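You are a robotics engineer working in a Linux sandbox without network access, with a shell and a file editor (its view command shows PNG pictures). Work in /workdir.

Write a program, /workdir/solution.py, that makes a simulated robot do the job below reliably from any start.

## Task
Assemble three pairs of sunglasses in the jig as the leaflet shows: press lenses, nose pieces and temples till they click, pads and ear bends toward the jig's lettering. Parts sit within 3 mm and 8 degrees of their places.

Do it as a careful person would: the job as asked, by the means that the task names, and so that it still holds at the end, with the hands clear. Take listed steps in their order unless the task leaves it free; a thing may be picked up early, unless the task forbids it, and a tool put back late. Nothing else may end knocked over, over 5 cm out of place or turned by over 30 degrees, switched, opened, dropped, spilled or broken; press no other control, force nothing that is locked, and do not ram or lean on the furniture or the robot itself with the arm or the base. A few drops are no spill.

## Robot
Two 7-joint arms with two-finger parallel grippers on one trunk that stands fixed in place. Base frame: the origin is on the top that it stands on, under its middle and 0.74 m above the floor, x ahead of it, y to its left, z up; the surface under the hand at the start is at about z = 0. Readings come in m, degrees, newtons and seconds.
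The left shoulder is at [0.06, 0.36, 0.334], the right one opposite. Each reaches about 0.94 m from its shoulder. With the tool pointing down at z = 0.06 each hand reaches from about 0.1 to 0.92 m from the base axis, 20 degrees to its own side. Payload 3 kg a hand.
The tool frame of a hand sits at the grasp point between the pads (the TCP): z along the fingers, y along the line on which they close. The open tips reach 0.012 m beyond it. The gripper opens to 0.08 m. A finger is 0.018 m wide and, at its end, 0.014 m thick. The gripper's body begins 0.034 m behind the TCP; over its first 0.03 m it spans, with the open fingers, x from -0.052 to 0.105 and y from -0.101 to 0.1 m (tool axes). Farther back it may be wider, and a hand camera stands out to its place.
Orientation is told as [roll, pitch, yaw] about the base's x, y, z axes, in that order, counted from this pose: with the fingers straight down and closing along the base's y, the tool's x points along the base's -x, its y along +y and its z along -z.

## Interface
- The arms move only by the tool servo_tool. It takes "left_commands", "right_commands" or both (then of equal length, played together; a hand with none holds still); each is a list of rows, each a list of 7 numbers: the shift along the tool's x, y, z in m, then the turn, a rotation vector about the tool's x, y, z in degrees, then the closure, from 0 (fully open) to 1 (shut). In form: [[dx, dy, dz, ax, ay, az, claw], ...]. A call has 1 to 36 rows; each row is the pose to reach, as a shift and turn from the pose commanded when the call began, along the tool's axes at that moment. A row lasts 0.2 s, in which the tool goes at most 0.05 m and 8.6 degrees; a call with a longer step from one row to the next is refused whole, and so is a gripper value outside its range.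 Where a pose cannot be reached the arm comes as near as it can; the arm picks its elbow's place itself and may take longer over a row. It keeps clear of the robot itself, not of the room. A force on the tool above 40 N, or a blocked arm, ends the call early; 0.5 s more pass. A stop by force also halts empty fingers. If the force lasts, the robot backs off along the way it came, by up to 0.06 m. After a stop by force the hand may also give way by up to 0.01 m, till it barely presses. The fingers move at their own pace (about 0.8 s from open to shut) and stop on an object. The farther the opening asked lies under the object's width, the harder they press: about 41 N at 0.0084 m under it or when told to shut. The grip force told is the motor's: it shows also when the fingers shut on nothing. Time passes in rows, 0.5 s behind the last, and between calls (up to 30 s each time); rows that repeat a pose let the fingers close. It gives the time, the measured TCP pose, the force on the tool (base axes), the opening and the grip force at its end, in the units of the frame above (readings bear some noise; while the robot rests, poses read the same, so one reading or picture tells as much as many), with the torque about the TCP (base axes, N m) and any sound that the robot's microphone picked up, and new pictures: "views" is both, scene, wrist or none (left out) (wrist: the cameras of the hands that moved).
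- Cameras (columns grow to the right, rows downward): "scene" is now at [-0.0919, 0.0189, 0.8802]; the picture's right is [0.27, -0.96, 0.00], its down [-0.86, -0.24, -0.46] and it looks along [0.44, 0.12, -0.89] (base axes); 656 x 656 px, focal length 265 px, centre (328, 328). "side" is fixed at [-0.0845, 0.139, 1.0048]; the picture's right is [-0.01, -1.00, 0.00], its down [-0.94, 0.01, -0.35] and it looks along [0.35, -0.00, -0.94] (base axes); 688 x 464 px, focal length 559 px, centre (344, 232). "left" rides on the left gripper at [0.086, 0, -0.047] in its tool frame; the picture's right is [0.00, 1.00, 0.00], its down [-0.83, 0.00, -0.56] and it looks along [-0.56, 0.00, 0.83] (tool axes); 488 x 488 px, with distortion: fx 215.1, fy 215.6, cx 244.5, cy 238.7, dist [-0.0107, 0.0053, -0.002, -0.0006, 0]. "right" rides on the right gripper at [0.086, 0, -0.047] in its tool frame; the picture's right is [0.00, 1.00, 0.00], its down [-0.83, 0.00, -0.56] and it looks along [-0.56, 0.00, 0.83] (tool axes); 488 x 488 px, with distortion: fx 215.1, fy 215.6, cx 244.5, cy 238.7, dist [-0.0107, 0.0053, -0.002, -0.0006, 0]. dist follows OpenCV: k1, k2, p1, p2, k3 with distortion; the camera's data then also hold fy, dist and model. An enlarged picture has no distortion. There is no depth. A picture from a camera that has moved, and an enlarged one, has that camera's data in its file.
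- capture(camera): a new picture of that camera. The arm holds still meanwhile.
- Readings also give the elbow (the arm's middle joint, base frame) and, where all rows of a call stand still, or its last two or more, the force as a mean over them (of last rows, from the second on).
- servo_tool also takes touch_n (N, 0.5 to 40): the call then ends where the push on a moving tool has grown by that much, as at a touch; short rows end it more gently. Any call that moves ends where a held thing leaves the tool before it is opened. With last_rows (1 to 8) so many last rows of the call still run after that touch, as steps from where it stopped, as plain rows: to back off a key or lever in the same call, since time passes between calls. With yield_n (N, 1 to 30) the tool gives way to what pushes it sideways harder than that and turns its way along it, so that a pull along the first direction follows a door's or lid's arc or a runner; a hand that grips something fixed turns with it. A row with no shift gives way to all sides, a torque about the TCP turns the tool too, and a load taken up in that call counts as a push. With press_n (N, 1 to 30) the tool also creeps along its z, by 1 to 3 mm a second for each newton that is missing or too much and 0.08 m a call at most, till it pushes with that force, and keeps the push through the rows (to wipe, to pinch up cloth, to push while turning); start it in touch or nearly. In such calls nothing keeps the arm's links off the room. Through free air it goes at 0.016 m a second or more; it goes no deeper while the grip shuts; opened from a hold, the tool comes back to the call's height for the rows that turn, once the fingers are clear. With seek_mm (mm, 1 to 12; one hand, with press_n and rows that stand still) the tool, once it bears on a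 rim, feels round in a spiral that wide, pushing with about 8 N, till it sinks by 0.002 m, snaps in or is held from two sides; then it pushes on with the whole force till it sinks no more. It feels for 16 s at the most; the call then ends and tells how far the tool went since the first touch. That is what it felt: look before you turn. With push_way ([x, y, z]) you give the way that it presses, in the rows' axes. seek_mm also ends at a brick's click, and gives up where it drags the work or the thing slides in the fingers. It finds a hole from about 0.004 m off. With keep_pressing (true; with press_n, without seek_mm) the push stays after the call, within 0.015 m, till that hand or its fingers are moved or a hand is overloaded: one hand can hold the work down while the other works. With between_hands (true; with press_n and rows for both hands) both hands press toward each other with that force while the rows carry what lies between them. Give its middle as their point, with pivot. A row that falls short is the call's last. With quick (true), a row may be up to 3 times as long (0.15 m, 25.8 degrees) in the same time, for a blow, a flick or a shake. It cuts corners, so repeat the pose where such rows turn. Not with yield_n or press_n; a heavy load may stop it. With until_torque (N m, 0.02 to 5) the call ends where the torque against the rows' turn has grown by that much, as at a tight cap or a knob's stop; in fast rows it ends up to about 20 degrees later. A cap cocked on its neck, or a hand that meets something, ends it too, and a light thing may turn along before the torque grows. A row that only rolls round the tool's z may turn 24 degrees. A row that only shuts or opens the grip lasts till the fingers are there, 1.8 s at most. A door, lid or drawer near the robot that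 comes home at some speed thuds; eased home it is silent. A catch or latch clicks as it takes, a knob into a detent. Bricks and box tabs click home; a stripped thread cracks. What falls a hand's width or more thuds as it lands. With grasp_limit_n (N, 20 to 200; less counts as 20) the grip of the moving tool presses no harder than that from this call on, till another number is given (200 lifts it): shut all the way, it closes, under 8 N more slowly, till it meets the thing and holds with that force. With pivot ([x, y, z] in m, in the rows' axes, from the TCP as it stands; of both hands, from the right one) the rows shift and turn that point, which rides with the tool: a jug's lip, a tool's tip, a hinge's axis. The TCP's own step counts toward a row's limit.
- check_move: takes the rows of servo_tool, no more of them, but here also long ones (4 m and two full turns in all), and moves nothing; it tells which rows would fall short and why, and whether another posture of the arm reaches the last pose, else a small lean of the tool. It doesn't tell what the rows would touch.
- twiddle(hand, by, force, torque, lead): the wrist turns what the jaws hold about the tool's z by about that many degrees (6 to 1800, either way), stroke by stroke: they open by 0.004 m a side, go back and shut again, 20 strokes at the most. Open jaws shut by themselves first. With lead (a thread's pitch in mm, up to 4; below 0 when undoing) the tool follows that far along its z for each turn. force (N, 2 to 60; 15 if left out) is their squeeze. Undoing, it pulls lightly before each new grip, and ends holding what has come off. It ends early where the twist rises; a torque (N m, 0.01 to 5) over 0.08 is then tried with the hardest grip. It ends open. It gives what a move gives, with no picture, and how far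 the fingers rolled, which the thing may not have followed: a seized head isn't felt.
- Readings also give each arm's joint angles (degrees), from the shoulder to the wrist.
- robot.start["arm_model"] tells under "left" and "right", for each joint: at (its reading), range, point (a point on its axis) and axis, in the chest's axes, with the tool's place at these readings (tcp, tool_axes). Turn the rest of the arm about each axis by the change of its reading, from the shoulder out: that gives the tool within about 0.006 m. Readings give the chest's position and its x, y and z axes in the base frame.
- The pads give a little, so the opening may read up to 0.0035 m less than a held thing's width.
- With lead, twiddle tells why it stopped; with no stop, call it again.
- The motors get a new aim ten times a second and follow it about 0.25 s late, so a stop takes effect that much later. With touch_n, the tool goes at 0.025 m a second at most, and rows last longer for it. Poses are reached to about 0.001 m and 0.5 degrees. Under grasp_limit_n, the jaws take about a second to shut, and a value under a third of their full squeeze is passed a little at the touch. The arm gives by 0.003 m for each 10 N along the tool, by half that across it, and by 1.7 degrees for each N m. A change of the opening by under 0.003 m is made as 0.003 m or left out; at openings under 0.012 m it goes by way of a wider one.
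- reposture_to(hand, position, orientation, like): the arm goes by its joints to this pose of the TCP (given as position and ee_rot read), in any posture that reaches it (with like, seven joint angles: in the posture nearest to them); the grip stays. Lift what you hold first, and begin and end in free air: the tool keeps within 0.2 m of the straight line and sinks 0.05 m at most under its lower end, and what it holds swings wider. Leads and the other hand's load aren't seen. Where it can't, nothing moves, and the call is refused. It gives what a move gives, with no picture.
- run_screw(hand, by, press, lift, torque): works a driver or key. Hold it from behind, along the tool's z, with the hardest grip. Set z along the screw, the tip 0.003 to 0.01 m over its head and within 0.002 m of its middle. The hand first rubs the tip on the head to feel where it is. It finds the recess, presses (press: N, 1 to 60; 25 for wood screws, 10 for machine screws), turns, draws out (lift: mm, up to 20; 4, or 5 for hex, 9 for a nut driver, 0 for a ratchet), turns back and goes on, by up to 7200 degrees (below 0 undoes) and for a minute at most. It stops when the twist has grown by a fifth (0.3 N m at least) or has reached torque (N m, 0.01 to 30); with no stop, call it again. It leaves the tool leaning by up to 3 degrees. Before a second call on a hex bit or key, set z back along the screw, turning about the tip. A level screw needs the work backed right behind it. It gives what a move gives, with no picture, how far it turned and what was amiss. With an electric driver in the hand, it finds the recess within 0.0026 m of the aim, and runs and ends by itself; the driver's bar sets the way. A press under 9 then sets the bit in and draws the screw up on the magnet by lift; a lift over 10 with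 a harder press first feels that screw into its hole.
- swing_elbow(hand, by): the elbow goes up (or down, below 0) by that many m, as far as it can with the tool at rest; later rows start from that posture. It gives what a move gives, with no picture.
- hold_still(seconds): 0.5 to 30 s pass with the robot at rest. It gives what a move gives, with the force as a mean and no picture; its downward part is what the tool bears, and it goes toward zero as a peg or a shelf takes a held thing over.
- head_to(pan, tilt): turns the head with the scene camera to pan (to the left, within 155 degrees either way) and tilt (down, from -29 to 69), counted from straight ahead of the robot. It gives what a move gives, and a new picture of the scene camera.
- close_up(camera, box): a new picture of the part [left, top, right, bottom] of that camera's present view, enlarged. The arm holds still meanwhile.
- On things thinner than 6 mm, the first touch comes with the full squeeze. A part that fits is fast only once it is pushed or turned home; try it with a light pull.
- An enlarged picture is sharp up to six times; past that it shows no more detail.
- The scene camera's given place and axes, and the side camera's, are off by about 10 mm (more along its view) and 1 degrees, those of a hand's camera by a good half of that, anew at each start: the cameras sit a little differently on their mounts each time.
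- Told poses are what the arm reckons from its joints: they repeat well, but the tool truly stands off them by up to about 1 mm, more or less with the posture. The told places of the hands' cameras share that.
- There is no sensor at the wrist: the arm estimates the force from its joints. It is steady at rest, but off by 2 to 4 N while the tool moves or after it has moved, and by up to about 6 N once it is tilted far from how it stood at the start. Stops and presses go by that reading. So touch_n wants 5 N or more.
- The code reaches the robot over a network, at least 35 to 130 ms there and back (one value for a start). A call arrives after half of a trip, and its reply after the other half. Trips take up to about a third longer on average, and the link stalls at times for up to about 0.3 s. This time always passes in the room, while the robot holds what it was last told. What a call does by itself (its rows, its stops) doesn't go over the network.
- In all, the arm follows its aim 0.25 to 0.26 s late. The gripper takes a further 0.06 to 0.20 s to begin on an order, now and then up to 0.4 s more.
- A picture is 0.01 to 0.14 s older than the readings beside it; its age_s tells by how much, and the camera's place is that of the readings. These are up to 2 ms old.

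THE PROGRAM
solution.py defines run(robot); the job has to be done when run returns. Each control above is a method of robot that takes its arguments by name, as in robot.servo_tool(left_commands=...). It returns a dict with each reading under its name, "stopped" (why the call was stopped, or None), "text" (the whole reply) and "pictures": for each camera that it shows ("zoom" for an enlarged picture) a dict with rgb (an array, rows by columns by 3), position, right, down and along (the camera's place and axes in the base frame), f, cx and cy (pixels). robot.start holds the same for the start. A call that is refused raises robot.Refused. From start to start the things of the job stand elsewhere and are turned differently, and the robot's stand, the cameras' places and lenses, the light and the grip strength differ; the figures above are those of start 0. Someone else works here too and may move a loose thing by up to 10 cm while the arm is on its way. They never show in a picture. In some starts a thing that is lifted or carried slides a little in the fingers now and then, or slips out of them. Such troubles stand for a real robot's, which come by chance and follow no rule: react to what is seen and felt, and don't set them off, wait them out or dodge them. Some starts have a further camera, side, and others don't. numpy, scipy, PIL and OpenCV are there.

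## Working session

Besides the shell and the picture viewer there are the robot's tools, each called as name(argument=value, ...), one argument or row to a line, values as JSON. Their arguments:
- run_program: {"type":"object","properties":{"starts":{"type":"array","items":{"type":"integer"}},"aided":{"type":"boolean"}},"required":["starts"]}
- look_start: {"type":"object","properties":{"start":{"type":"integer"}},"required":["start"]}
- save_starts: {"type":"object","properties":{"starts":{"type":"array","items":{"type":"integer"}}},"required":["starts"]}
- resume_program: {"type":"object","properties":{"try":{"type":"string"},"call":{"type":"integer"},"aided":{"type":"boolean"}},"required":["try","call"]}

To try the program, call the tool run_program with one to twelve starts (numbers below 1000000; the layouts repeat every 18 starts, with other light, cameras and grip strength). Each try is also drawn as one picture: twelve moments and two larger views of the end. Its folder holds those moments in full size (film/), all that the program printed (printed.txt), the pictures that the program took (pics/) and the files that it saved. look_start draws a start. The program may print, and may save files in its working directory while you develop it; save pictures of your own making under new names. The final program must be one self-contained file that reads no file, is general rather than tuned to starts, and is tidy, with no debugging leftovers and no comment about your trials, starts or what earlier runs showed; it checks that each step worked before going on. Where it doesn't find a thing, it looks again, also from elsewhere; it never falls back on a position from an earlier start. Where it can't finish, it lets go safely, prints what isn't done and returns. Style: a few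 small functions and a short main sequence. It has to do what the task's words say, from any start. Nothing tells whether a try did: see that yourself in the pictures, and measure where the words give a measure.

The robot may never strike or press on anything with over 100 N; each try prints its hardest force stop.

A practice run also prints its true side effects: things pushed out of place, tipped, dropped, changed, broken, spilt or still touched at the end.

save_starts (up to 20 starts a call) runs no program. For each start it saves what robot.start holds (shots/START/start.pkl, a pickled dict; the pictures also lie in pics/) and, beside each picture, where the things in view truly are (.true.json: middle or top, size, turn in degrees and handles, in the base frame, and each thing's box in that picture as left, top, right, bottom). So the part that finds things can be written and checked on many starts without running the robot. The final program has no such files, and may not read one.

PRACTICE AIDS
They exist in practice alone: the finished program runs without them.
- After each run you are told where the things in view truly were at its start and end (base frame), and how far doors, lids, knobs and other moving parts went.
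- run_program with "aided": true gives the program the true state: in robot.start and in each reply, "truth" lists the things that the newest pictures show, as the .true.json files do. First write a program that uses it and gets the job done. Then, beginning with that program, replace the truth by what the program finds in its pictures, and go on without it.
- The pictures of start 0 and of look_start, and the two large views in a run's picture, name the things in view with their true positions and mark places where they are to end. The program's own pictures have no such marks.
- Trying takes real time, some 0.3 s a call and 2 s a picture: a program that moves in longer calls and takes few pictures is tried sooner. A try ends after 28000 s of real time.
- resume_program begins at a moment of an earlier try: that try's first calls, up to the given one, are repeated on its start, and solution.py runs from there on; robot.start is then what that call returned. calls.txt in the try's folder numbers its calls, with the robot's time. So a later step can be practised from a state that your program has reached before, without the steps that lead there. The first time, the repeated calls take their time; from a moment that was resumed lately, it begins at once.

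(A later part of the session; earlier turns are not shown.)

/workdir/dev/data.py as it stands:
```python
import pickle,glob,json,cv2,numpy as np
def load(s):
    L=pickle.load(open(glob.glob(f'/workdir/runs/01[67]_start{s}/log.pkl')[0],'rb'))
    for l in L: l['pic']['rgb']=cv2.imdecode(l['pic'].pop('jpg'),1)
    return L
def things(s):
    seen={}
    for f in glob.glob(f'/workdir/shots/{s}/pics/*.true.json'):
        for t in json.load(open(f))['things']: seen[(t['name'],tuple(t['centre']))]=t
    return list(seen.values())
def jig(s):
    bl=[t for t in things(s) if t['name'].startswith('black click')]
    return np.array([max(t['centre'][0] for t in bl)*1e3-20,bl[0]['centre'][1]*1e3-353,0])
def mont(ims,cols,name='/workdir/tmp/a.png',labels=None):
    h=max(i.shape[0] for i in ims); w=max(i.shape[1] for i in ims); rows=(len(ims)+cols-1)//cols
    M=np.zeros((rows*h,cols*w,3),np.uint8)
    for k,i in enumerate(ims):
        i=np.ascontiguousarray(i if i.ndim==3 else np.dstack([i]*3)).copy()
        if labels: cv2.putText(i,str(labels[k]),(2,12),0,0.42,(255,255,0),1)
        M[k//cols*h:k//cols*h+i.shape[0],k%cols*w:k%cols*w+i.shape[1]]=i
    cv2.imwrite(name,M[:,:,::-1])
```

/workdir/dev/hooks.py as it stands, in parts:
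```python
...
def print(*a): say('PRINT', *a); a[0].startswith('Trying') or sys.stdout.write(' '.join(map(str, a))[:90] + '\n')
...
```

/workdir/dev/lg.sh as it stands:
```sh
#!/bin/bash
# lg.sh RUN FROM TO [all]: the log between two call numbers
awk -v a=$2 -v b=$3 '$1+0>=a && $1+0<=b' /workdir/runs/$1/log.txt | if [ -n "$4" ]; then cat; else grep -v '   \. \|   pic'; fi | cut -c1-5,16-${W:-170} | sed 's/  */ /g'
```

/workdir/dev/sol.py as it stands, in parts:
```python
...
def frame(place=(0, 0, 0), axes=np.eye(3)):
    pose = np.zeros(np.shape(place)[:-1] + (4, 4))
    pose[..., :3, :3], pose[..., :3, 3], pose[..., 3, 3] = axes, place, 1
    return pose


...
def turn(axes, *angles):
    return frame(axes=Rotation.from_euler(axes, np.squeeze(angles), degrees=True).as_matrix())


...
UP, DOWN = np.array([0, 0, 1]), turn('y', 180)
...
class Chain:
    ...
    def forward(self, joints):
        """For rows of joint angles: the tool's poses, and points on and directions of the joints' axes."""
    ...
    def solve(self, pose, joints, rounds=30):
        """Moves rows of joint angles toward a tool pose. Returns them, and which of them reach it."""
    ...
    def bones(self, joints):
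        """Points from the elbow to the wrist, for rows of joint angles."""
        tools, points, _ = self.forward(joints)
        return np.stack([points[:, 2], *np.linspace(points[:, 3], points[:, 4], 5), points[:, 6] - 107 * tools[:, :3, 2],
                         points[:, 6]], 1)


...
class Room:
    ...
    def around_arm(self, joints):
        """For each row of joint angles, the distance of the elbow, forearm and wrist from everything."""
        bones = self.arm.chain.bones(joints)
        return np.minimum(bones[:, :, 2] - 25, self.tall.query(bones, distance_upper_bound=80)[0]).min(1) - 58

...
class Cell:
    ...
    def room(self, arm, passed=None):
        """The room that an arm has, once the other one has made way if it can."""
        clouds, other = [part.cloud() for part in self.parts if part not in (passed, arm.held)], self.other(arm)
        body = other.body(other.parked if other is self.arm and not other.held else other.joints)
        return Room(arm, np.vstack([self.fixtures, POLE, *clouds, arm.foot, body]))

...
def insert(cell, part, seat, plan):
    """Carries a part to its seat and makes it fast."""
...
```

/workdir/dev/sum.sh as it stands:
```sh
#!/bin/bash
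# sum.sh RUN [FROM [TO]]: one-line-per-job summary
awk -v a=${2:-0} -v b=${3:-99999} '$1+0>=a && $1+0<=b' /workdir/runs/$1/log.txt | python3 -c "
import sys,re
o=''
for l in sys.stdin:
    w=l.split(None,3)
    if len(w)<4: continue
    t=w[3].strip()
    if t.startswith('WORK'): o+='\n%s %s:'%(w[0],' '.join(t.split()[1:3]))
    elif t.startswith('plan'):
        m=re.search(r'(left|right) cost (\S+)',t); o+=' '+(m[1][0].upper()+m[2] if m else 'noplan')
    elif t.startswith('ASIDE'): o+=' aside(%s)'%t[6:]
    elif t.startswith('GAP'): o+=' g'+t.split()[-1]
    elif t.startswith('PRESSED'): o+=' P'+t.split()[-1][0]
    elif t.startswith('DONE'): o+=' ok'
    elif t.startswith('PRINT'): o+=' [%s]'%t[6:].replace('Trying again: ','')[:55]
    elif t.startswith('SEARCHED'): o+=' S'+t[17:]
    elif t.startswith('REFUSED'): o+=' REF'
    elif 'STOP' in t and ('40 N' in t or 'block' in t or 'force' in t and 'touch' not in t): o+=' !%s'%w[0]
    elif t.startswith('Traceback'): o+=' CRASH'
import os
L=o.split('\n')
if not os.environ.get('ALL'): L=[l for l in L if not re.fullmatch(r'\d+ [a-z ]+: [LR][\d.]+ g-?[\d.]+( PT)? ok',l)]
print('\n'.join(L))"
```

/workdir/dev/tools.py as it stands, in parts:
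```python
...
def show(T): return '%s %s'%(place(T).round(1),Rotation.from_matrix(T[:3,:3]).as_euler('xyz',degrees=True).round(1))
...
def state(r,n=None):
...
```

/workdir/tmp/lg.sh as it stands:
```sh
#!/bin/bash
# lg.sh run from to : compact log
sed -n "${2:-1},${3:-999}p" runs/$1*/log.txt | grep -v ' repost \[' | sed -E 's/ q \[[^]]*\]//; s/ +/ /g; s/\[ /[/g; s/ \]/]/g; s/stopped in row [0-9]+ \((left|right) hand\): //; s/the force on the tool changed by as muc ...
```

```bash
cd /workdir && for s in 36 38 42 43 52 40 45; do echo "=== $s"; dev/sum.sh 030_start$s | cut -c1-220; done
```

```text
=== 36
 S[]
224 spoil blue: aside(blue lens) L0.0 g0.1 aside(blue lens) noplan aside(NUDGE)
258 spoil brown: aside(brown lens) R0.0 g0.0 aside(brown lens) noplan aside(NUDGE)
301 spoil green: aside(green lens) L0.0 g-1.1 aside(green lens) noplan aside(NUDGE)
335 blue lens: noplan aside(blue lens) noplan aside(NUDGE)
346 blue lens: noplan aside(brown lens) noplan aside(NUDGE)
401 blue lens: REF noplan aside(blue lens) noplan aside(NUDGE)
414 blue lens: noplan aside(blue lens) noplan aside(NUDGE)
425 blue lens: REF noplan aside(blue lens) noplan aside(NUDGE)
438 brown lens: noplan aside(green lens) noplan aside(NUDGE) [a green lens cannot be moved from where it lies.]
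485 brown lens: noplan aside(green lens) noplan aside(NUDGE) [a green lens cannot be moved from where it lies.]
497 brown lens: noplan aside(green lens) noplan aside(NUDGE) [a green lens cannot be moved from where it lies.]
506 brown lens: noplan aside(green lens) noplan aside(NUDGE) [a green lens cannot be moved from where it lies.]
548 blue lens: noplan aside(green lens) noplan aside(NUDGE) [a green lens cannot be moved from where it lies.]
559 blue lens: noplan aside(green lens) noplan aside(NUDGE) [a green lens cannot be moved from where it lies.]
570 blue lens: noplan aside(brown lens) noplan aside(NUDGE)
586 green lens: noplan aside(blue lens) noplan aside(NUDGE)
604 green lens: noplan aside(green lens) noplan aside(NUDGE)
614 green lens: noplan aside(blue lens) noplan aside(NUDGE)
629 brown lens: noplan aside(brown lens) noplan aside(NUDGE)
639 brown lens: noplan aside(brown lens) noplan aside(NUDGE)
651 brown lens: noplan aside(brown lens) noplan aside(NUDGE)
663 green lens: noplan aside(green lens) noplan aside(NUDGE)
676 green lens: noplan aside(green lens) noplan aside(NUDGE)
687 green lens: noplan aside(blue lens) noplan aside(NUDGE) [a blue lens cannot be moved from where it lies.]
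700 blue lens: noplan aside(green lens) noplan aside(NUDGE)
714 blue lens: noplan aside(blue lens) noplan aside(NUDGE)
729 blue lens: noplan aside(blue lens) noplan aside(NUDGE)
740 brown lens: noplan aside(brown lens) noplan aside(NUDGE)
752 brown lens: noplan aside(brown lens) noplan aside(NUDGE)
764 brown lens: noplan aside(brown lens) noplan aside(NUDGE)
775 green lens: noplan aside(green lens) noplan aside(NUDGE)
785 green lens: noplan aside(green lens) noplan aside(NUDGE)
797 green lens: noplan aside(green lens) noplan aside(NUDGE)
808 blue lens: noplan aside(blue lens) noplan aside(NUDGE)
824 blue lens: noplan aside(blue lens) noplan aside(NUDGE)
836 blue lens: noplan aside(blue lens) noplan aside(NUDGE)
846 brown lens: noplan aside(brown lens) noplan aside(NUDGE)
859 brown lens: noplan aside(brown lens) noplan aside(NUDGE)
870 brown lens: noplan aside(brown lens) noplan aside(NUDGE)
880 green lens: noplan aside(blue lens) noplan aside(NUDGE)
897 green lens: noplan aside(green lens) noplan aside(NUDGE)
908 green lens: noplan aside(green lens) noplan aside(NUDGE) [Stopped: gave up on a blue lens.] [Not done: blue lens of the cream pair, brown lens of th]
=== 38
 S[]
162 cream front: aside(nose piece) L3.7 g0.5
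211 black front: aside(nose piece) R1.8 g0.4
271 spoil blue: aside(blue lens) R0.2 g0.8 aside(blue lens) noplan aside(NUDGE)
309 spoil brown: aside(brown lens) R0.0 g0.0 aside(brown lens) noplan aside(NUDGE)
345 spoil green: aside(green lens) L0.0 g-0.8 aside(green lens) noplan aside(NUDGE)
382 blue lens: R0.2 g5.2 !412 PT ok
413 brown lens: noplan aside(brown lens) noplan aside(NUDGE)
424 brown lens: noplan aside(brown lens) noplan aside(NUDGE)
473 brown lens: noplan aside(brown lens) noplan aside(NUDGE)
486 brown lens: noplan aside(blue lens) noplan aside(NUDGE) [a blue lens cannot be moved from where it lies.]
495 brown lens: noplan aside(blue lens) noplan aside(NUDGE) [a blue lens cannot be moved from where it lies.]
504 green lens: noplan aside(green lens) noplan aside(NUDGE)
517 green lens: noplan aside(green lens) noplan aside(NUDGE)
562 green lens: noplan aside(green lens) noplan aside(NUDGE)
573 green lens: noplan aside(green lens) noplan aside(NUDGE)
584 green lens: noplan aside(nose piece) R1.8 g0.0
615 blue lens: aside(brown lens) noplan aside(NUDGE)
627 blue lens: noplan aside(nose piece) R1.5 g-0.2
654 blue lens: noplan aside(blue lens) noplan aside(NUDGE)
666 blue lens: noplan aside(brown lens) noplan aside(NUDGE)
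682 blue lens: noplan aside(blue lens) noplan aside(NUDGE)
692 blue lens: noplan aside(blue lens) noplan aside(NUDGE)
703 brown lens: noplan [a nose piece is no longer where it was.] S[]
717 brown lens: noplan aside(nose piece) R0.0 g0.4
744 brown lens: noplan aside(brown lens) noplan aside(NUDGE)
756 green lens: noplan aside(green lens) noplan aside(NUDGE)
771 green lens: noplan aside(green lens) noplan aside(NUDGE)
781 green lens: noplan aside(green lens) noplan aside(NUDGE)
793 blue lens: noplan aside(blue lens) noplan aside(NUDGE)
808 blue lens: noplan aside(nose piece) R0.0 g0.4
836 blue lens: noplan aside(blue lens) noplan aside(NUDGE)
851 brown lens: noplan aside(brown lens) noplan aside(NUDGE)
866 brown lens: noplan aside(blue lens) noplan aside(NUDGE)
880 brown lens: noplan aside(brown lens) noplan aside(NUDGE)
890 green lens: noplan aside(green lens) noplan aside(NUDGE)
904 green lens: noplan aside(green lens) noplan aside(NUDGE)
915 green lens: noplan aside(green lens) noplan aside(NUDGE)
925 blue lens: noplan aside(blue lens) noplan aside(NUDGE)
936 blue lens: noplan aside(blue lens) noplan aside(NUDGE)
947 blue lens: noplan aside(blue lens) noplan aside(NUDGE)
962 brown lens: noplan aside(brown lens) noplan aside(NUDGE)
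973 brown lens: noplan aside(brown lens) noplan aside(NUDGE)
984 brown lens: noplan aside(brown lens) noplan aside(NUDGE)
995 green lens: noplan aside(green lens) noplan aside(NUDGE)
1008 green lens: noplan aside(green lens) noplan aside(NUDGE)
1018 green lens: noplan aside(green lens) noplan aside(NUDGE) [Stopped: gave up on a blue lens.] [Not done: blue lens of the cream pair, brown lens of th]
=== 42
 S[]
187 black front: L1.8 !210 [the fingers missed a black front.]
259 spoil blue: aside(blue lens) R0.0 g0.1 aside(blue lens) L5.3 [spoil the fingers missed a blue lens]
304 spoil brown: aside(brown lens) R0.0 g0.5 aside(brown lens) noplan aside(NUDGE)
345 spoil green: aside(green lens) L0.0 g-1.7 aside(green lens) noplan aside(NUDGE) !383
422 blue lens: noplan aside(blue lens) R5.5 !447 [the fingers missed a blue lens.]
450 blue lens: noplan aside(blue lens) noplan aside(NUDGE)
466 blue lens: noplan aside(blue lens) noplan aside(NUDGE)
478 brown lens: noplan aside(brown lens) noplan aside(NUDGE)
489 brown lens: noplan aside(brown lens) noplan aside(NUDGE)
500 brown lens: R0.0 g3.6 !523 PT ok
537 brown lens: noplan aside(brown lens) noplan aside(NUDGE)
552 brown lens: noplan aside(brown lens) noplan aside(NUDGE)
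563 brown lens: noplan aside(brown lens) noplan aside(NUDGE)
574 green lens: R3.2 g5.4 !609 PT ok
610 green lens: noplan aside(green lens) noplan aside(NUDGE)
621 green lens: noplan aside(nose piece) noplan aside(NUDGE)
637 green lens: noplan aside(green lens) noplan aside(NUDGE)
647 blue lens: [a blue lens is no longer where it was.] S[]
720 brown lens: noplan aside(brown lens) noplan aside(NUDGE)
733 brown lens: noplan aside(brown lens) noplan aside(NUDGE)
743 brown lens: noplan aside(brown lens) noplan aside(NUDGE)
754 green lens: noplan aside(green lens) noplan aside(NUDGE)
766 green lens: noplan aside(green lens) noplan aside(NUDGE)
781 green lens: noplan aside(green lens) noplan aside(NUDGE)
792 brown lens: noplan aside(brown lens) noplan aside(NUDGE)
803 brown lens: noplan aside(brown lens) noplan aside(NUDGE)
817 brown lens: noplan aside(brown lens) noplan aside(NUDGE)
828 green lens: noplan aside(green lens) noplan aside(NUDGE)
842 green lens: noplan aside(green lens) noplan aside(NUDGE)
854 green lens: noplan aside(green lens) noplan aside(NUDGE)
864 brown lens: noplan aside(brown lens) noplan aside(NUDGE)
877 brown lens: noplan aside(brown lens) noplan aside(NUDGE)
887 brown lens: noplan aside(brown lens) noplan aside(NUDGE)
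898 green lens: noplan aside(green lens) noplan aside(NUDGE)
912 green lens: noplan aside(green lens) noplan aside(NUDGE)
924 green lens: noplan aside(green lens) noplan aside(NUDGE) [Stopped: gave up on a brown lens.] [Not done: brown lens of the red pair, green lens of the]
=== 43
 S[]
107 cream front: R0.0 [a cream front slipped out of the fingers.] S['cream front']
240 black front: R0.0 REF REF REF REF REF [the right arm found no way.]
261 black front: REF R0.0 REF REF REF REF REF [the right arm found no way.]
280 black front: REF REF REF R4.0 [the fingers missed a black front.]
302 black front: REF REF R4.0 REF [the fingers missed a black front.]
319 black front: [a black front is no longer where it was.] REF REF S[]
609 nose piece: REF L0.0 REF g0.9 PT ok
774 red temple: R0.2 REF g1.1 ok
858 black temple: R0.2 g0.7 ok [All three pairs are assembled.]
=== 52
 REF S[]
293 blue lens: noplan aside(blue lens) noplan aside(NUDGE)
305 blue lens: [a blue lens is no longer where it was.] S[]
318 blue lens: noplan aside(blue lens) L4.6 g4.4
377 brown lens: L0.0 [a brown lens slipped out of the fingers.] S[]
489 green lens: L0.0 g3.9 !520 PT ok
521 blue lens: L3.0 g3.7 !569 PT ok
570 nose piece: L0.0 g1.0 !601 PT ok
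602 nose piece: noplan aside(nose piece) L5.0 [the fingers missed a nose piece.]
617 nose piece: noplan aside(nose piece) L3.5 g1.9
641 nose piece: noplan aside(nose piece) R4.0 g0.3
705 nose piece: noplan aside(nose piece) R4.5 g5.0
821 red temple: R0.2 REF g0.5 ok
898 black temple: R0.5 g0.1 ok [All three pairs are assembled.]
=== 40
 S[]
132 cream front: aside(red front) L0.2 g-1.5
155 cream front: R0.0 [a cream front slipped out of the fingers.] S[]
178 cream front: L2.5 g0.3 [a cream front does not lie on its seat.]
236 red front: aside(nose piece) R4.6 g-0.1
284 black front: R0.0 [a black front slipped out of the fingers.] S[]
368 blue lens: R0.0 [DROP blue lens] [a blue lens slipped out of the fingers.] S[]
425 blue lens: R4.2 [a blue lens slipped out of the fingers.] S[]
446 blue lens: noplan aside(blue lens) R4.1 g-0.1
467 blue lens: R0.0 [a blue lens lies upside down.] g0.8
505 brown lens: L0.0 [DROP brown lens] [a brown lens slipped out of the fingers.] S[]
535 brown lens: PT
550 brown lens: R0.0 g4.6 !570 PT ok
582 green lens: L0.0 [DROP green lens] [a green lens slipped out of the fingers.] S[]
639 green lens: R3.2 [a green lens lies upside down.]
674 green lens: [a green lens is no longer where it was.] S[]
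698 green lens: noplan aside(green lens) R4.9 [the fingers missed a green lens.]
713 blue lens: noplan aside(blue lens) noplan aside(NUDGE)
725 blue lens: noplan aside(blue lens) noplan aside(NUDGE)
736 blue lens: noplan aside(blue lens) noplan aside(NUDGE)
750 green lens: noplan aside(green lens) L5.5 g-0.9
820 blue lens: noplan aside(blue lens) noplan aside(NUDGE)
831 blue lens: [a blue lens is no longer where it was.] S[]
842 blue lens: R4.0 g2.9 PT ok [All three pairs are assembled.]
=== 45
 REF S[]
125 red front: R0.5 [DROP red front] [a red front slipped out of the fingers.] S[]
146 red front: R2.5 g3.3 g2.4 ok
181 cream front: aside(nose piece) L0.0 g-0.3
205 cream front: L0.0 [DROP cream front] [a cream front slipped out of the fingers.] S[]
255 black front: L0.0 [DROP black front] [a black front slipped out of the fingers.] S[]
273 black front: L0.0 g0.7 ok [All three pairs are assembled.]
```

```bash
cd /workdir && W=200 dev/lg.sh 030_start37 132 245 all | grep -v ' pic ' | cut -c1-200 | head -150
```

```text
 132 sight cream front [46] 0.53 0.47 [-138.5 354.8 2.4][ 0.1 -8.4 -3.7] TRUE d[1.8 0.5 0.2] tilt 10
 132 SEARCHED missing []
 132 WORK cream front cream (-72, 0, 13)
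 133 . repos r [306.6 298.7 154.6] [ 0 34 -45] F [-2 -2 0] w80.1 q[63 36 1 97 47 45 75] 
 135 . repos r [273. 332.7 181.6] [ 0 17 -45] F [ 1 0 -1] w80.1 q[ 68 37 2 90 19 48 103] 
 136 sight cream front [47, 48] 0.42 0.42 0.42 0.42 0.41 0.40 [-139.2 355.3 2.1][ 0.6 -6.6 -3.9] TRUE d[ 1.2 0.9 -0. ] tilt 10
 136 plan cream front left cost 3.8 open 24 pick [-129. 422.1 23.9][ 6.6 -9.3 -94.9] put [-64. 67.5 36.8][ 0. -10. -90.]
 137 . repos r [518.3 4.4 503.2] [ 8 6 -17] F [0 0 0] w80.1 q[41 3 -6 91 10 84 52] 
 138 . repos r [ 349.1 -359.4 700.2] [0 0 0] F [ 0 -1 0] w80.1 q[ 0 -31 0 92 0 119 0] 
 139 . repos l [301.6 444.6 890.8] [ 37 -44 4] F [0 0 0] w80.1 q[-14 -42 9 87 -31 91 1] 
 140 . repos l [ 147.5 330.9 1086.1] [124 -51 -49] F [ 3 -1 -1] w80.1 q[-28 -53 18 83 -62 64 2] 
 141 . repos l [366.6 456.5 967.3] [121 -15 -41] F [ 1 -2 -1] w80.1 q[-31 -48 10 110 -95 33 12] 
 142 . repos l [470. 539.5 613.6] [ 87 17 -57] F [ 0 -1 0] w80.1 q[ -31 -43 0 137 -125 3 18] 
 143 . repos l [289.6 474.9 263.3] [ 28 7 -89] F [-2 0 1] w80.1 q[ -38 -37 -6 163 -158 -30 29] 
 144 . repos l [238. 442.4 113. ] [ 7 -9 -95] F [-1 0 0] w80.1 q[ -45 0 -4 164 -150 -22 9] 
 145 . servo l [238. 442.6 112.9] [ 7 -9 -95] F [-1 0 0] w24.0 
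 146 fit cream front [49] [-139.4 356. 3.3][-0.2 -7.3 -3.5] d [-0.2 0.7 -0.3 -0.8 -0.7 0.4] sup 0.60
 147 . servo l [237.8 443.8 112.8] [ 8 -10 -95] F [-2 0 -1] w24.0 
 148 . servo l {'touch_n': 8} [235.9 443.8 40.8] [ 7 -10 -95] F [-2 -1 0] w24.0 
 149 . servo l {'touch_n': 6} [236. 443.7 39.6] [ 8 -10 -95] F [-2 -1 0] w24.0 the left forearm leant on something, up to 17 N STOP 4 (left hand): the arm was blocked (forearm on s
 150 . servo l [236. 444. 112.1] [ 8 -10 -95] F [-1 -1 -2] w24.0 the left forearm leant on something, up to 7 N 
 150 PRINT Trying again: the fingers missed a cream front.
 151 . servo l [236.5 443.7 131.7] [ 8 -10 -95] F [-2 1 -1] w24.0 
 151 WORK cream front cream (-72, 0, 13)
 152 . repos l [254.7 454.6 195.7] [ 16 -2 -92] F [-1 0 -1] w24.0 q[ -37 -23 -8 165 -160 -29 26] 
 153 . repos l [394.2 428.8 202.8] [ 33 3 -79] F [-1 1 -1] w24.0 q[ -22 -20 -6 164 -125 -6 18] 
 154 . repos l [454.5 411.7 200.2] [ 35 7 -62] F [-2 -1 0] w24.0 q[ -8 -16 -4 163 -87 16 6] 
 155 . repos l [423. 376.7 170.4] [ 24 18 -47] F [-1 0 1] w24.0 q[ 5 -13 0 161 -51 39 -3] 
 156 . repos l [311.7 298.6 145. ] [ 0 34 -45] F [0 1 1] w24.0 q[ 17 -9 5 160 -14 62 -13] 
 158 . repos l [444.2 311.8 413.4] [ 6 17 -17] F [-1 0 0] w24.0 q[ 8 -20 2 126 -7 90 -7] 
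 159 . repos l [350.8 360. 700.1] [0 0 0] F [ 0 -1 0] w24.0 q[ 1 -31 0 92 0 119 0] 
 160 . repos r [ 520.4 -141.9 614.3] [4 3 3] F [2 0 0] w80.1 q[ 20 -2 3 78 5 106 22] 
 161 . repos r [506.3 159.2 432.1] [ 4 10 3] F [0 0 1] w80.1 q[44 29 4 62 8 93 44] 
 162 . repos r [290.4 378. 182.9] [ 0 17 0] F [1 0 2] w80.1 q[67 60 4 47 13 80 66] 
 163 sight cream front [50, 51] 0.54 0.54 0.53 0.53 0.52 0.50 [-139.3 355.2 3.1][ 0.1 -8.6 -3.8] TRUE d[1. 0.9 0.9] tilt 10
 163 plan cream front left cost 3.8 open 24 pick [-129.8 422.2 23. ][-8.7 9.8 84.7] put [-64. 67.5 36.8][ 0. 10. 90.]
 164 . repos r [506.8 160.7 431.2] [ 4 10 3] F [0 2 0] w80.1 q[47 30 0 62 10 93 44] 
 165 . repos r [ 521.4 -140.8 613.3] [3 4 3] F [ 2 0 -1] w80.1 q[ 27 -1 -3 77 4 106 22] 
 166 . repos r [ 350.7 -359.4 700.1] [0 0 0] F [ 1 -1 2] w80.1 q[ 0 -31 0 92 0 119 0] 
 167 . repos l [537.6 283.5 545.3] [-28 -11 -10] F [-2 0 0] w24.0 q[-23 -18 16 110 35 87 -21] 
 168 . repos l [632.9 388.7 368. ] [-52 -20 24] F [-2 -1 0] w24.0 q[-48 -5 34 128 72 54 -44] 
 169 . repos l [578.1 476.3 211.4] [-52 -13 55] F [-1 -1 0] w24.0 q[-83 7 67 140 102 28 -62] 
 170 . repos l [430.4 477.1 161.2] [-37 -3 74] F [ 0 0 -1] w24.0 q[-124 21 107 154 129 0 -78] 
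 171 . repos l [267.9 421.1 199.4] [-19 4 80] F [-2 0 0] w24.0 q[-155 39 140 167 154 -30 -90] 
 172 . repos l [238.4 443. 157.5] [-10 9 85] F [0 1 0] w24.0 q[-150 28 121 164 158 -29 -102] 
 173 REFUSED reposture_to it found no way there; nothing moved {'position': array([0.2, 0.4, 0.1]), 'like': array([-126.6, 23.1, 97.2, 164.1, 151.9, -19.6, -97. ])}
 174 . servo l [241.6 438.2 118.8] [-9 10 85] F [-1 0 1] w24.0 left hand out of reach, approached as far as the arm can: row 25 (row 25: the arm would meet the robot's body; short by
 175 . repos l [233.1 453.4 124.5] [-5 8 85] F [-1 1 -1] w24.0 q[-132 20 102 162 156 -25 -102] 
 176 . repos l [237.5 442.2 63.5] [-9 10 84] F [0 0 1] w24.0 q[-102 20 74 165 142 -10 -87] 
 177 fit cream front [52] [-139.3 354.3 2.8][ 0.4 -8.7 -3.6] d [ 0.1 -0.9 -0.3 0.3 -0.1 0.2] sup 0.63
 178 . servo l [236.5 441.5 63.3] [-9 10 85] F [0 0 1] w24.0 
 179 . servo l {'touch_n': 8} [236.9 441.1 42.1] [-9 10 85] F [-2 0 0] w24.0 
 180 . servo l {'touch_n': 6} [237.3 441.5 23.7] [-9 10 85] F [-2 0 0] w24.0 
 181 . servo l {'grasp_limit_n': 22} [237.3 441.6 23.6] [-9 10 85] F [-2 0 0] w12.4 
 182 . servo l [236.8 441.8 63.6] [-9 10 85] F [-2 0 0] w12.4 
 183 . repos l [197.3 524.8 101.6] [-1 -8 93] F [-3 -1 -1] w12.4 q[-101 -2 64 163 162 -13 -106] the left forearm leant on something, up to 68 N | hardest press of base, trunk or 
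 183 PRINT Trying again: the left arm was stopped on its way.
 184 . servo l [197.8 524.5 102.1] [-1 -8 93] F [-2 0 0] w12.4 the left forearm leant on something, up to 14 N | hardest press of base, trunk or arm so far: 49 N STOP stopped in row 
 185 . servo l [198.3 523.2 103.3] [-1 -8 93] F [-2 0 -1] w12.4 the left forearm leant on something, up to 26 N | hardest press of base, trunk or arm so far: 49 N STOP 2 (left hand):
 186 . repos l [236.5 442.4 63.6] [-9 10 85] F [-2 1 -1] w12.4 q[-103 20 75 165 141 -10 -85] the left forearm leant on something, up to 5 N | hardest press of base, trunk or a
 187 fit JIG [53] [-0. -0. 0.][ 0. -0. 0.] d [-0. -0. 0. 0. -0. 0.] sup 0.00
 188 fit cream front [54] [-138.9 354.9 42.9][ 0.4 -8.4 -4. ] d [ 0.2 0. -0.5 0.2 0.1 -0.6] sup 0.64
 188 fit cream front [54] [-138.8 354.9 43. ][ 0.4 -9. -4.1] d [ 0.2 0. -0.4 0.2 -0.5 -0.6] sup 0.63
 188 HOLD cream front [-0.1 0.9 -0.2 0.2 0.2 -0.5]
 189 . servo l [235.5 442.3 63.6] [-9 10 85] F [-3 1 -1] w12.4 hardest press of base, trunk or arm so far: 49 N 
 190 . servo l {'touch_n': 8} [236. 442.3 40.2] [-9 10 85] F [-2 -1 2] w12.4 hardest press of base, trunk or arm so far: 49 N 
 191 . servo l {'touch_n': 6} [236. 442.9 22.1] [-9 10 85] F [-1 0 4] w12.4 hardest press of base, trunk or arm so far: 49 N 
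 191 GAP cream front -1.4
 192 . servo l [235.4 441.8 22. ] [-9 10 85] F [-1 -1 1] w12.8 hardest press of base, trunk or arm so far: 49 N 
 193 . servo l [235.4 441.7 21.9] [-9 10 85] F [-2 -1 0] w24.5 hardest press of base, trunk or arm so far: 49 N 
 194 . servo l [235.2 442.1 63.8] [-9 10 85] F [-1 -2 0] w24.5 hardest press of base, trunk or arm so far: 49 N 
 194 WORK cream front cream (-72, 0, 13)
 195 REFUSED reposture_to it found no way there; nothing moved {'position': array([0.2, 0.4, 0.1]), 'like': array([-126.3, 20.8, 95.3, 164.5, 153.4, -17.4, -99.5])}
 196 . servo l [234.9 442.9 82.1] [-9 10 85] F [-2 0 0] w24.5 left hand out of reach, approached as far as the arm can: row 19 (row 19: the arm would meet the robot's body; short by
 197 . repos l [285.2 436.7 163.9] [-15 1 68] F [-3 -1 0] w24.5 q[-137 32 123 164 141 -28 -91] hardest press of base, trunk or arm so far: 49 N 
 198 . repos l [410.3 532.3 154.3] [-35 0 81] F [-1 1 0] w24.5 q[-124 28 99 152 120 -6 -72] hardest press of base, trunk or arm so far: 49 N 
 199 . repos l [490.3 525.6 172.9] [-42 -4 79] F [ 0 -1 0] w24.5 q[-91 -3 72 150 112 22 -47] hardest press of base, trunk or arm so far: 49 N 
 200 . repos l [563.4 395.9 357.5] [-56 -5 63] F [0 0 0] w24.5 q[-62 -34 50 148 100 48 -19] hardest press of base, trunk or arm so far: 49 N 
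 201 . repos l [517.9 427.8 366.4] [-58 17 58] F [-2 -1 -1] w24.5 q[-82 -40 50 149 92 83 -6] hardest press of base, trunk or arm so far: 49 N 
 202 . repos l [427.9 329. 295.9] [-36 20 32] F [-1 -2 -1] w24.5 q[-47 -31 32 153 57 77 -7] hardest press of base, trunk or arm so far: 49 N 
 203 . repos l [347.2 301.4 214.5] [-14 24 -2] F [-2 -1 0] w24.5 q[-14 -20 17 156 21 70 -10] hardest press of base, trunk or arm so far: 49 N 
 204 . repos l [312.8 299.7 142.8] [ 0 34 -45] F [-1 0 1] w24.5 q[ 21 -9 1 160 -15 61 -13] hardest press of base, trunk or arm so far: 49 N 
 206 . repos l [446.6 314.6 411.9] [ 5 17 -17] F [-2 -1 0] w24.5 q[ 10 -20 0 126 -7 90 -7] hardest press of base, trunk or arm so far: 49 N 
 207 . repos l [349.9 360.9 700.1] [0 0 0] F [ 0 0 -1] w24.5 q[ 0 -31 0 92 0 120 0] hardest press of base, trunk or arm so far: 49 N 
 208 . repos r [ 522. -140.6 613.8] [4 4 3] F [ 0 -1 3] w80.1 q[ 19 -1 5 77 5 106 22] hardest press of base, trunk or arm so far: 49 N 
 209 . repos r [508.1 160.1 430.1] [ 4 10 3] F [1 0 1] w80.1 q[44 30 4 62 8 93 44] hardest press of base, trunk or arm so far: 49 N 
 210 . repos r [290.4 378. 180.1] [ 0 17 0] F [-2 0 2] w80.1 q[66 60 6 47 11 79 67] hardest press of base, trunk or arm so far: 49 N 
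 211 sight cream front [55, 56] 0.41 0.40 0.40 0.39 0.37 0.36 [-140.6 355.1 0.2][ 1.4 -7.3 -3.8] TRUE d[-0.2 0.7 -2. ] tilt 9
 211 plan cream front left cost 3.8 open 24 pick [-130.9 421.7 22.9][-7.4 8.5 85.1] put [-64. 67.5 36.8][ 0. 10. 90.]
 212 . repos r [506.7 161.2 429.6] [ 4 10 3] F [0 0 2] w80.1 q[46 30 1 62 9 93 44] hardest press of base, trunk or arm so far: 49 N 
 213 . repos r [ 521.7 -138.8 612.9] [3 3 3] F [0 1 1] w80.1 q[ 26 -1 -2 77 4 106 22] hardest press of base, trunk or arm so far: 49 N 
 214 . repos r [ 349.7 -359.6 699.8] [0 0 0] F [0 1 2] w80.1 q[ 0 -31 0 92 0 119 0] hardest press of base, trunk or arm so far: 49 N 
 215 . repos l [536.9 281.2 567.9] [-31 -16 -12] F [-1 0 0] w24.5 q[-21 -19 14 109 39 87 -26] hardest press of base, trunk or arm so far: 49 N 
 216 . repos l [645.2 403.8 407.7] [-57 -30 27] F [-1 -1 -1] w24.5 q[-48 -7 31 127 80 55 -54] hardest press of base, trunk or arm so far: 49 N 
 217 . repos l [580.7 504.5 221.6] [-53 -17 58] F [-1 0 0] w24.5 q[-80 6 62 140 106 28 -68] hardest press of base, trunk or arm so far: 49 N 
 218 . repos l [425.8 497.4 155.8] [-36 -4 77] F [-1 -1 0] w24.5 q[-124 20 104 153 130 0 -79] hardest press of base, trunk or arm so far: 49 N 
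 219 . repos l [267.4 433.9 195.4] [-18 6 85] F [-2 0 1] w24.5 q[-155 37 136 165 153 -30 -89] hardest press of base, trunk or arm so far: 49 N 
 220 . repos l [236.5 442. 157.2] [-8 8 85] F [-2 -2 -1] w24.5 q[-150 26 123 164 158 -29 -100] hardest press of base, trunk or arm so far: 49 N 
 221 REFUSED reposture_to it found no way there; nothing moved {'position': array([0.2, 0.4, 0.1]), 'like': array([-123.1, 17.1, 92. , 163.3, 160. , -17.3, -106.5])}
 222 . servo l [237.4 436.6 125.5] [-8 10 85] F [ 0 0 -1] w24.5 left hand out of reach, approached as far as the arm can: row 17 (row 17: the arm would meet the robot's body; short by
 223 . repos l [378.1 493.2 329.3] [-16 -37 23] F [-1 1 -1] w24.5 q[-155 44 140 149 150 -31 -156] hardest press of base, trunk or arm so far: 49 N 
 224 . repos l [343.8 463.3 175.7] [-12 -8 29] F [-1 -1 1] w24.5 q[-123 22 105 149 156 -29 -150] hardest press of base, trunk or arm so far: 49 N 
 225 . repos l [299.2 508.3 147.1] [ 8 -5 40] F [ 0 -1 0] w24.5 q[ -82 4 64 150 153 -29 -133] hardest press of base, trunk or arm so far: 49 N 
 226 . repos l [315.9 550.9 230.8] [ 8 -25 54] F [0 1 0] w24.5 q[ -44 -14 28 152 147 -30 -112] hardest press of base, trunk or arm so far: 49 N 
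 227 . repos l [340.9 538. 319.5] [-23 -29 79] F [ 0 -1 0] w24.5 q[ -8 -33 -7 154 143 -30 -94] hardest press of base, trunk or arm so far: 49 N 
 228 . repos l [363.8 488.7 313.7] [-43 2 87] F [0 1 0] w24.5 q[ 27 -52 -41 155 141 -30 -78] hardest press of base, trunk or arm so far: 49 N 
 229 . repos l [324.8 542.9 264.4] [-26 -21 90] F [-1 0 0] w24.5 q[-10 -29 -9 158 143 -23 -83] hardest press of base, trunk or arm so far: 49 N 
 230 . repos l [254.1 538.2 135.9] [ -4 -14 84] F [-1 0 1] w24.5 q[-46 -6 21 160 150 -16 -93] hardest press of base, trunk or arm so far: 49 N 
 231 . repos l [235.5 441.9 63.8] [-8 9 85] F [ 0 0 -1] w24.5 q[ -94 16 61 162 162 -10 -111] hardest press of base, trunk or arm so far: 49 N 
 232 fit cream front [57] [-139.4 354.2 1.8][ 1.5 -7. -3.7] d [ 1.3 -0.8 -0. 0.1 0.3 0.1] sup 0.54
 233 . servo l [236.8 441.5 63.6] [-8 9 85] F [0 0 0] w24.5 hardest press of base, trunk or arm so far: 49 N 
 234 . servo l {'touch_n': 8} [237.1 441.4 42.3] [-7 8 85] F [-1 -1 2] w24.5 hardest press of base, trunk or arm so far: 49 N 
 235 . servo l {'touch_n': 6} [236.5 441.7 23.8] [-7 8 85] F [-2 -1 1] w24.5 hardest press of base, trunk or arm so far: 49 N 
 236 . servo l {'grasp_limit_n': 22} [236.4 441.7 23.7] [-7 8 85] F [-1 0 2] w12.6 hardest press of base, trunk or arm so far: 49 N 
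 237 . servo l [236.4 441.7 52.9] [-7 8 85] F [0 0 0] w0.2 hardest press of base, trunk or arm so far: 49 N STOP stopped in row 4 (left hand): the held thing left the tool; the comma
 237 PRINT Trying again: a cream front slipped out of the fingers.
 238 . servo l [236.4 441.2 72.6] [-7 8 85] F [ 0 -1 0] w0.2 hardest press of base, trunk or arm so far: 49 N 
 239 REFUSED reposture_to it found no way there; nothing moved {'position': array([0.2, 0.4, 0.1]), 'like': array([-122. , 16.7, 91.8, 163.1, 160. , -17.4, -105.7])}
 240 . servo l [237. 440.8 93. ] [-7 8 85] F [ 0 -1 -1] w0.2 left hand out of reach, approached as far as the arm can: row 27 (row 27: the arm would meet the robot's body; short by 
 241 . repos l [329.8 458.7 169. ] [-19 7 80] F [0 1 0] w0.2 q[-129 33 110 156 142 -26 -86] the left forearm leant on something, up to 52 N | hardest press of base, trunk or a
 242 . repos l [359.9 455.6 297.2] [-35 0 83] F [-2 1 0] w0.2 q[-151 45 142 154 146 -32 -80] hardest press of base, trunk or arm so far: 52 N 
 243 . repos l [388.2 435.9 394.2] [-49 -1 83] F [-1 -1 -2] w0.2 q[-151 52 152 150 144 -32 -74] hardest press of base, trunk or arm so far: 52 N 
 244 . repos l [488.4 451.1 229.6] [-47 -3 74] F [-2 0 1] w0.2 q[-131 23 121 150 129 1 -72] hardest press of base, trunk or arm so far: 52 N 
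 245 . repos l [505.6 444.7 160.7] [-43 -5 53] F [-1 2 -1] w0.2 q[-95 0 81 151 99 29 -54] hardest press of base, trunk or arm so far: 52 N 
```

```bash
cd /workdir && ls runs/030_start37/ runs/030_start37/film | head -60; cat dev/tools.py
```

```text
runs/030_start37/:
calls.txt
film
film.png
fits.pkl
log.txt
p
pics
printed.txt
s
sight.pkl
solution.py
start.pkl

runs/030_start37/film:
00_0s.png
01_40s.png
02_64s.png
03_101s.png
04_151s.png
05_229s.png
06_290s.png
07_416s.png
08_576s.png
09_766s.png
10_858s.png
11_970s.png
import sys; sys.path.insert(0,'/workdir/dev')
import pickle,time,glob,numpy as np,cv2
import sol; from sol import *
import data; from data import mont
np.set_printoptions(suppress=True,linewidth=170,precision=2)
def told(p): 
    u,_,vt=np.linalg.svd(np.array([p['right'],p['down'],p['along']]).T); return frame(np.array(p['position'])*1e3,u@vt)
def pic(l,e=np.eye(4)):
    p=l['pic']; return Picture(p['rgb'],told(p)@e,p['f'],np.array([p['cx'],p['cy']])-.5)
def draw(P,items,sc=1,count=1500):
    im=cv2.resize(P.image,None,fx=sc,fy=sc,interpolation=cv2.INTER_CUBIC if sc>=1 else cv2.INTER_AREA)
    for it in items:
        shape,pose=it[:2]; col=it[2] if len(it)>2 else (0,255,255)
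        pts,_=seen_outline(shape,pose,P,count); q=np.round((P.project(apply(pose,pts))+.5)*sc-.5).astype(int)
        im[q[:,1],q[:,0]]=col
    return im
def show(T): return '%s %s'%(place(T).round(1),Rotation.from_matrix(T[:3,:3]).as_euler('xyz',degrees=True).round(1))
def stations(s,D=None):
    M=pickle.load(open('/workdir/tmp/M.pkl','rb')); D=D or data.load(s); out=[]
    for dy in(-330,-110,110,330):
        ls=[l for l in D if l['tag']==f'tile{dy}']
        if ls:
            P=stitch([pic(l,M[s,ls[0]['hand']][0]) for l in ls]); P.tool=ls[0]['T']; out.append(P)
    return out
def ortho(P,x0,x1,y0,y1,z,res,o=(0,0),step=20):
    gx=np.arange(x1,x0,-res)-res/2; gy=np.arange(y1,y0,-res)-res/2
    X=np.stack([*np.meshgrid(gx+o[0],gy+o[1],indexing='ij'),np.full((len(gx),len(gy)),z)],-1)
    im=cv2.remap(P.image,P.project(X).astype(np.float32),None,cv2.INTER_LINEAR); ov=im.copy()
    if not step: return im
    for x in range(int(np.ceil(x0/step))*step,int(x1)+1,step): t=int((x1-x)/res); cv2.line(ov,(0,t),(9999,t),(0,255,255)); cv2.putText(im,str(x),(0,t-1),0,.35,(255,255,255))
    for y in range(int(np.ceil(y0/step))*step,int(y1)+1,step): t=int((y1-y)/res); cv2.line(ov,(t,0),(t,9999),(0,255,255)); cv2.putText(im,str(y),(t+1,10),0,.35,(255,255,255))
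    return cv2.addWeighted(im,.8,ov,.2,0)
def stitch(tiles):
    """One picture from enlarged parts of the same view."""
    focal = tiles[0].focal
    boxes = [(-.5 - tile.centre, np.array(tile.image.shape[1::-1]) - .5 - tile.centre) for tile in tiles]
    corners = np.array([np.array(pair) * focal / tile.focal for pair, tile in zip(boxes, tiles)])
    centre, size = -corners[:, 0].min(0) - .5, np.ptp(corners, axis=(0, 1)).round().astype(int)
    image = np.zeros((size[1], size[0], 3), np.uint8)
    for tile in tiles:
        scale = focal / tile.focal
        mapping = np.c_[np.eye(2) * scale, centre - tile.centre * scale]
        cv2.warpAffine(tile.image, mapping, tuple(size), image, borderMode=cv2.BORDER_TRANSPARENT)
    return Picture(image, tiles[0].camera, focal, centre, tiles[0].grey, tiles[0].blockers)



# ---- replay of logged runs
class _Rob:
    def __init__(s,start): s.start=start
def rundir(r): return glob.glob(f'/workdir/runs/{r}*')[0] if '/' not in r else r
def state(r,n=None):
    d=rundir(r); ns=sorted(int(f.split('/')[-1][:-4]) for f in glob.glob(d+'/s/*.pkl')); n=max(k for k in ns if n is None or k<=n)
    S=pickle.load(open(f'{d}/s/{n}.pkl','rb')); c=Cell(_Rob(pickle.load(open(d+'/start.pkl','rb')))); c.leaflet=S.get('leaflet',shift(160)); c.set_jig(S['jig'])
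    c.arm=next((a for a in c.arms if a.name==S['arm']),None)
    for a,(a.mount,a.grey,a.claw,a.aim,a.joints) in zip(c.arms,S['arms']): a.pose=a.aim
    for name,pose,m,seat,tries in S['parts']:
        p=Part(KIND[name],pose,m); p.tries=tries; c.parts.append(p)
        p.seat=seat and next(s for step in STEPS for s in step if s.kind is p.kind and (s.colour,s.place[1])==(seat[0],seat[1][1]))
    return c
KIND={k.name:k for k in KINDS}
def lpic(r,i):
    D=pickle.load(open(f'{rundir(r)}/p/{i}.pkl','rb')); bl=[]
    for t,T in D['blockers']: s=Shape.__new__(Shape); s.triangles=t; bl.append((s,T))
    P=Picture(np.ascontiguousarray(cv2.imdecode(D['png'],1)[:,:,::-1]),D['camera'],D['focal'],D['centre'],D['grey'],bl); P.tool=D['tool']; P.hand=D['hand']; P.truth=D['truth']; P.id=i; return P
def stream(f):
    out=[]
    try:
        with open(f,'rb') as h:
            while True: out.append(pickle.load(h))
    except (EOFError,FileNotFoundError): return out
def annotated(r,i,sc=1):
    P=lpic(r,i); d=rundir(r); items=[]
    for name,ids,g,T,a in stream(d+'/fits.pkl'):
        if i in ids and (name in KIND or name=='JIG'): items.append((KIND[name].shape if name in KIND else JIG,T))
    S=[(KIND[name].shape,f[0][1]) for name,ids,f in stream(d+'/sight.pkl') if i in ids and f and f[0][0]>.1]
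    if any(i in ids for _,ids,_ in stream(d+'/sight.pkl')): items=S
    return draw(P,items,sc,300)
```

View /workdir/runs/030_start37/film.png

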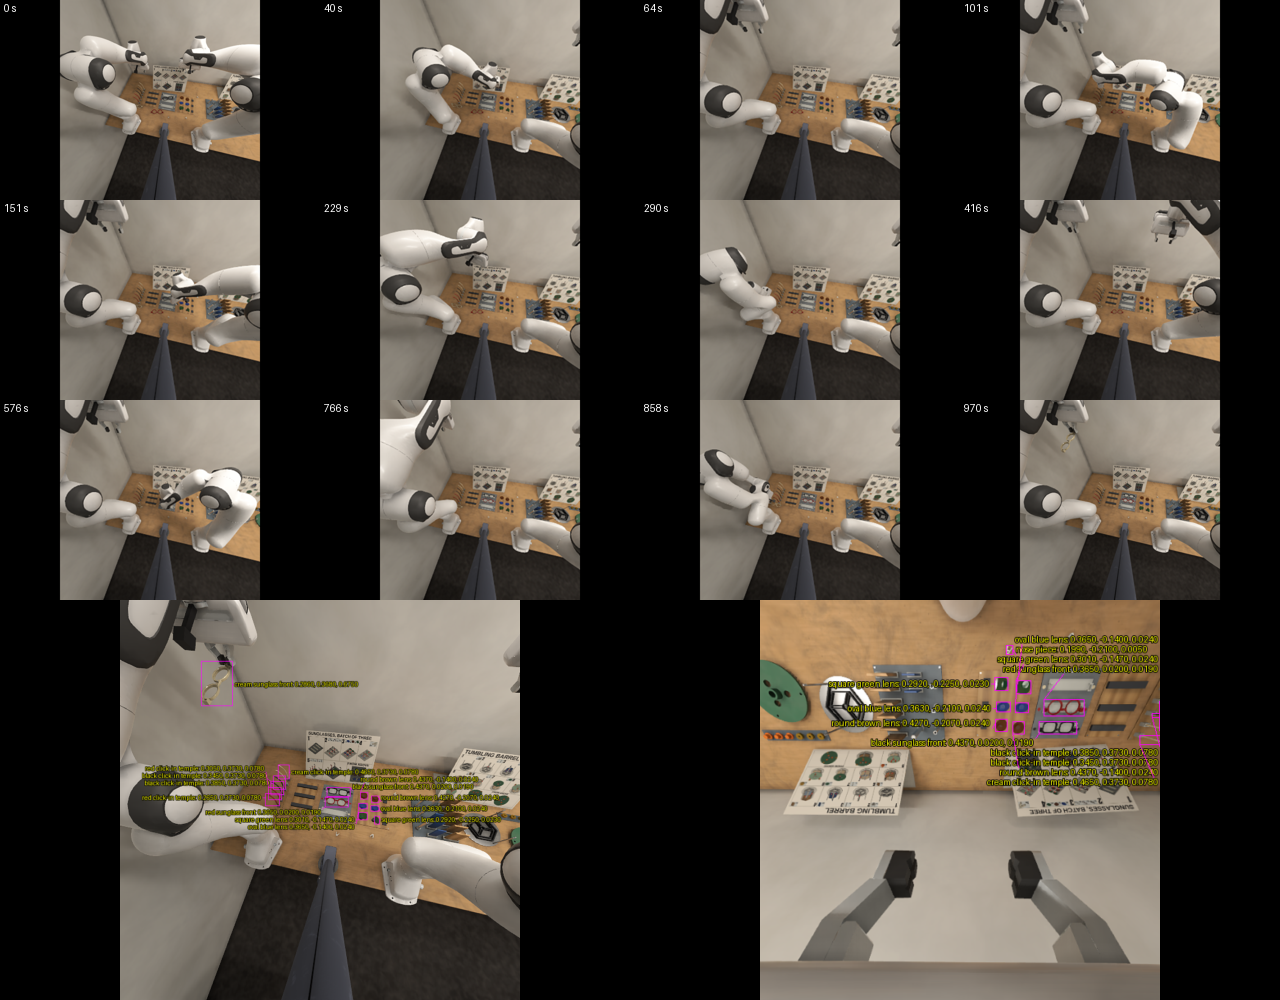

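```bash
cd /workdir && grep -l "leant on" runs/*/log.txt | xargs grep -c "leant on"; grep -h "leant on" runs/*/log.txt | grep -o "the [a-z]* [a-z ]* leant on [a-z ]*" | sort | uniq -c; grep -h "(forearm on" runs/030_start37/log.txt | cut -c1-400 | head -3
```

```text
runs/022_start27/log.txt:1
runs/030_start37/log.txt:8
      9 the left forearm leant on something
 149   298  103    . servo l {'touch_n': 6} [236.  443.7  39.6] [  8 -10 -95] F [-2 -1  0] w24.0  the left forearm leant on something, up to 17 N STOP  4 (left hand): the arm was blocked (forearm on something outside); the commanded pose is now the measured one
 185   375  119    . servo l  [198.3 523.2 103.3] [-1 -8 93] F [-2  0 -1] w12.4  the left forearm leant on something, up to 26 N | hardest press of base, trunk or arm so far: 49 N STOP  2 (left hand): the arm was blocked (forearm on something outside); the commanded pose is now the measured one
 241   484  130    . repos l  [329.8 458.7 169. ] [-19   7  80] F [0 1 0] w0.2 q[-129   33  110  156  142  -26  -86] the left forearm leant on something, up to 52 N | hardest press of base, trunk or arm so far: 52 N | stopped (left hand): the arm was blocked (forearm on something outside); the commanded pose is now  STOP ed (left hand): the arm was blocked (forearm on something outside); the comma
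```

```bash
cd /workdir && cat > tmp/b1.py <<'E'
import sys; sys.path.insert(0,'/workdir/dev')
from tools import *
c=state('030_start37',132); a=c.arms[0]
print(show(c.jig))
for q,pos,rot in [([-45,0,-4,164,-150,-22,9],[236,443.7,39.6],[8,-10,-95]),([-101,-2,64,163,162,-13,-106],[197.3,524.8,101.6],[-1,-8,93]),([-129,33,110,156,142,-26,-86],[329.8,458.7,169],[-19,7,80]),([-102,20,74,165,142,-10,-87],[237.5,442.2,23],[-9,10,84])]:
    T=frame(pos)@turn('xyz',*rot)@DOWN
    j=a.chain.solve(T,np.array([q],float))[0]
    t,p,w=a.chain.forward(j)
    print(j.round()); print(p[0].round()); print(a.chain.bones(j)[0].round()[[0,1,5,6,7]], c.room(a).around_arm(j))
E
python tmp/b1.py; grep "leant on" runs/022_start27/log.txt | cut -c1-330; ls shots | head -50
```

```text
[365.3  20.3   0.7] [ 0.   0.  -0.1]
[[ -92.   19.   27.  168. -121.   -2.  -40.]]
[[ 60. 360. 334.]
 [ 60. 360. 334.]
 [ 56. 464. 632.]
 [ 90. 535. 608.]
 [161. 552. 222.]
 [161. 552. 222.]
 [224. 462. 137.]]
[[ 56. 464. 632.]
 [ 90. 535. 608.]
 [161. 552. 222.]
 [211. 482. 242.]
 [224. 462. 137.]] [20.86]
[[ -99.   -2.   63.  163.  160.  -13. -104.]]
[[ 60. 360. 334.]
 [ 60. 360. 334.]
 [ 62. 349. 650.]
 [129. 398. 651.]
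 [280. 521. 310.]
 [280. 521. 310.]
 [197. 511. 200.]]
[[ 62. 349. 650.]
 [129. 398. 651.]
 [280. 521. 310.]
 [196. 496. 306.]
 [197. 511. 200.]] [117.14]
[[-128.   33.  109.  156.  142.  -27.  -86.]]
[[ 60. 360. 334.]
 [ 60. 360. 334.]
 [-48. 496. 598.]
 [ 28. 527. 613.]
 [349. 477. 392.]
 [349. 477. 392.]
 [300. 476. 263.]]
[[-48. 496. 598.]
 [ 28. 527. 613.]
 [349. 477. 392.]
 [268. 494. 363.]
 [300. 476. 263.]] [179.86]
[[-66.  17.  42. 166. 129.   2. -70.]]
[[ 60. 360. 334.]
 [ 60. 360. 334.]
 [ 99. 446. 635.]
 [173. 477. 617.]
 [287. 446. 243.]
 [287. 446. 243.]
 [224. 461. 121.]]
[[ 99. 446. 635.]
 [173. 477. 617.]
 [287. 446. 243.]
 [209. 481. 225.]
 [224. 461. 121.]] [37.67]
 121   202   37    . repos l  [170.8  91.3 330.1] [  0  17 -43] F [ 1  2 -2] w79.9 q[ 62 -36   1 151   6  82  18] the left forearm leant on something, up to 88 N | hardest press of base, trunk or arm so far: 32 N | stopped (left hand): the arm was blocked (forearm on something outside); the commanded pose is now  STOP ed (left h
0
1
10
11
12
13
14
15
16
17
2
3
36
37
38
39
4
40
42
44
45
5
6
7
8
9
```

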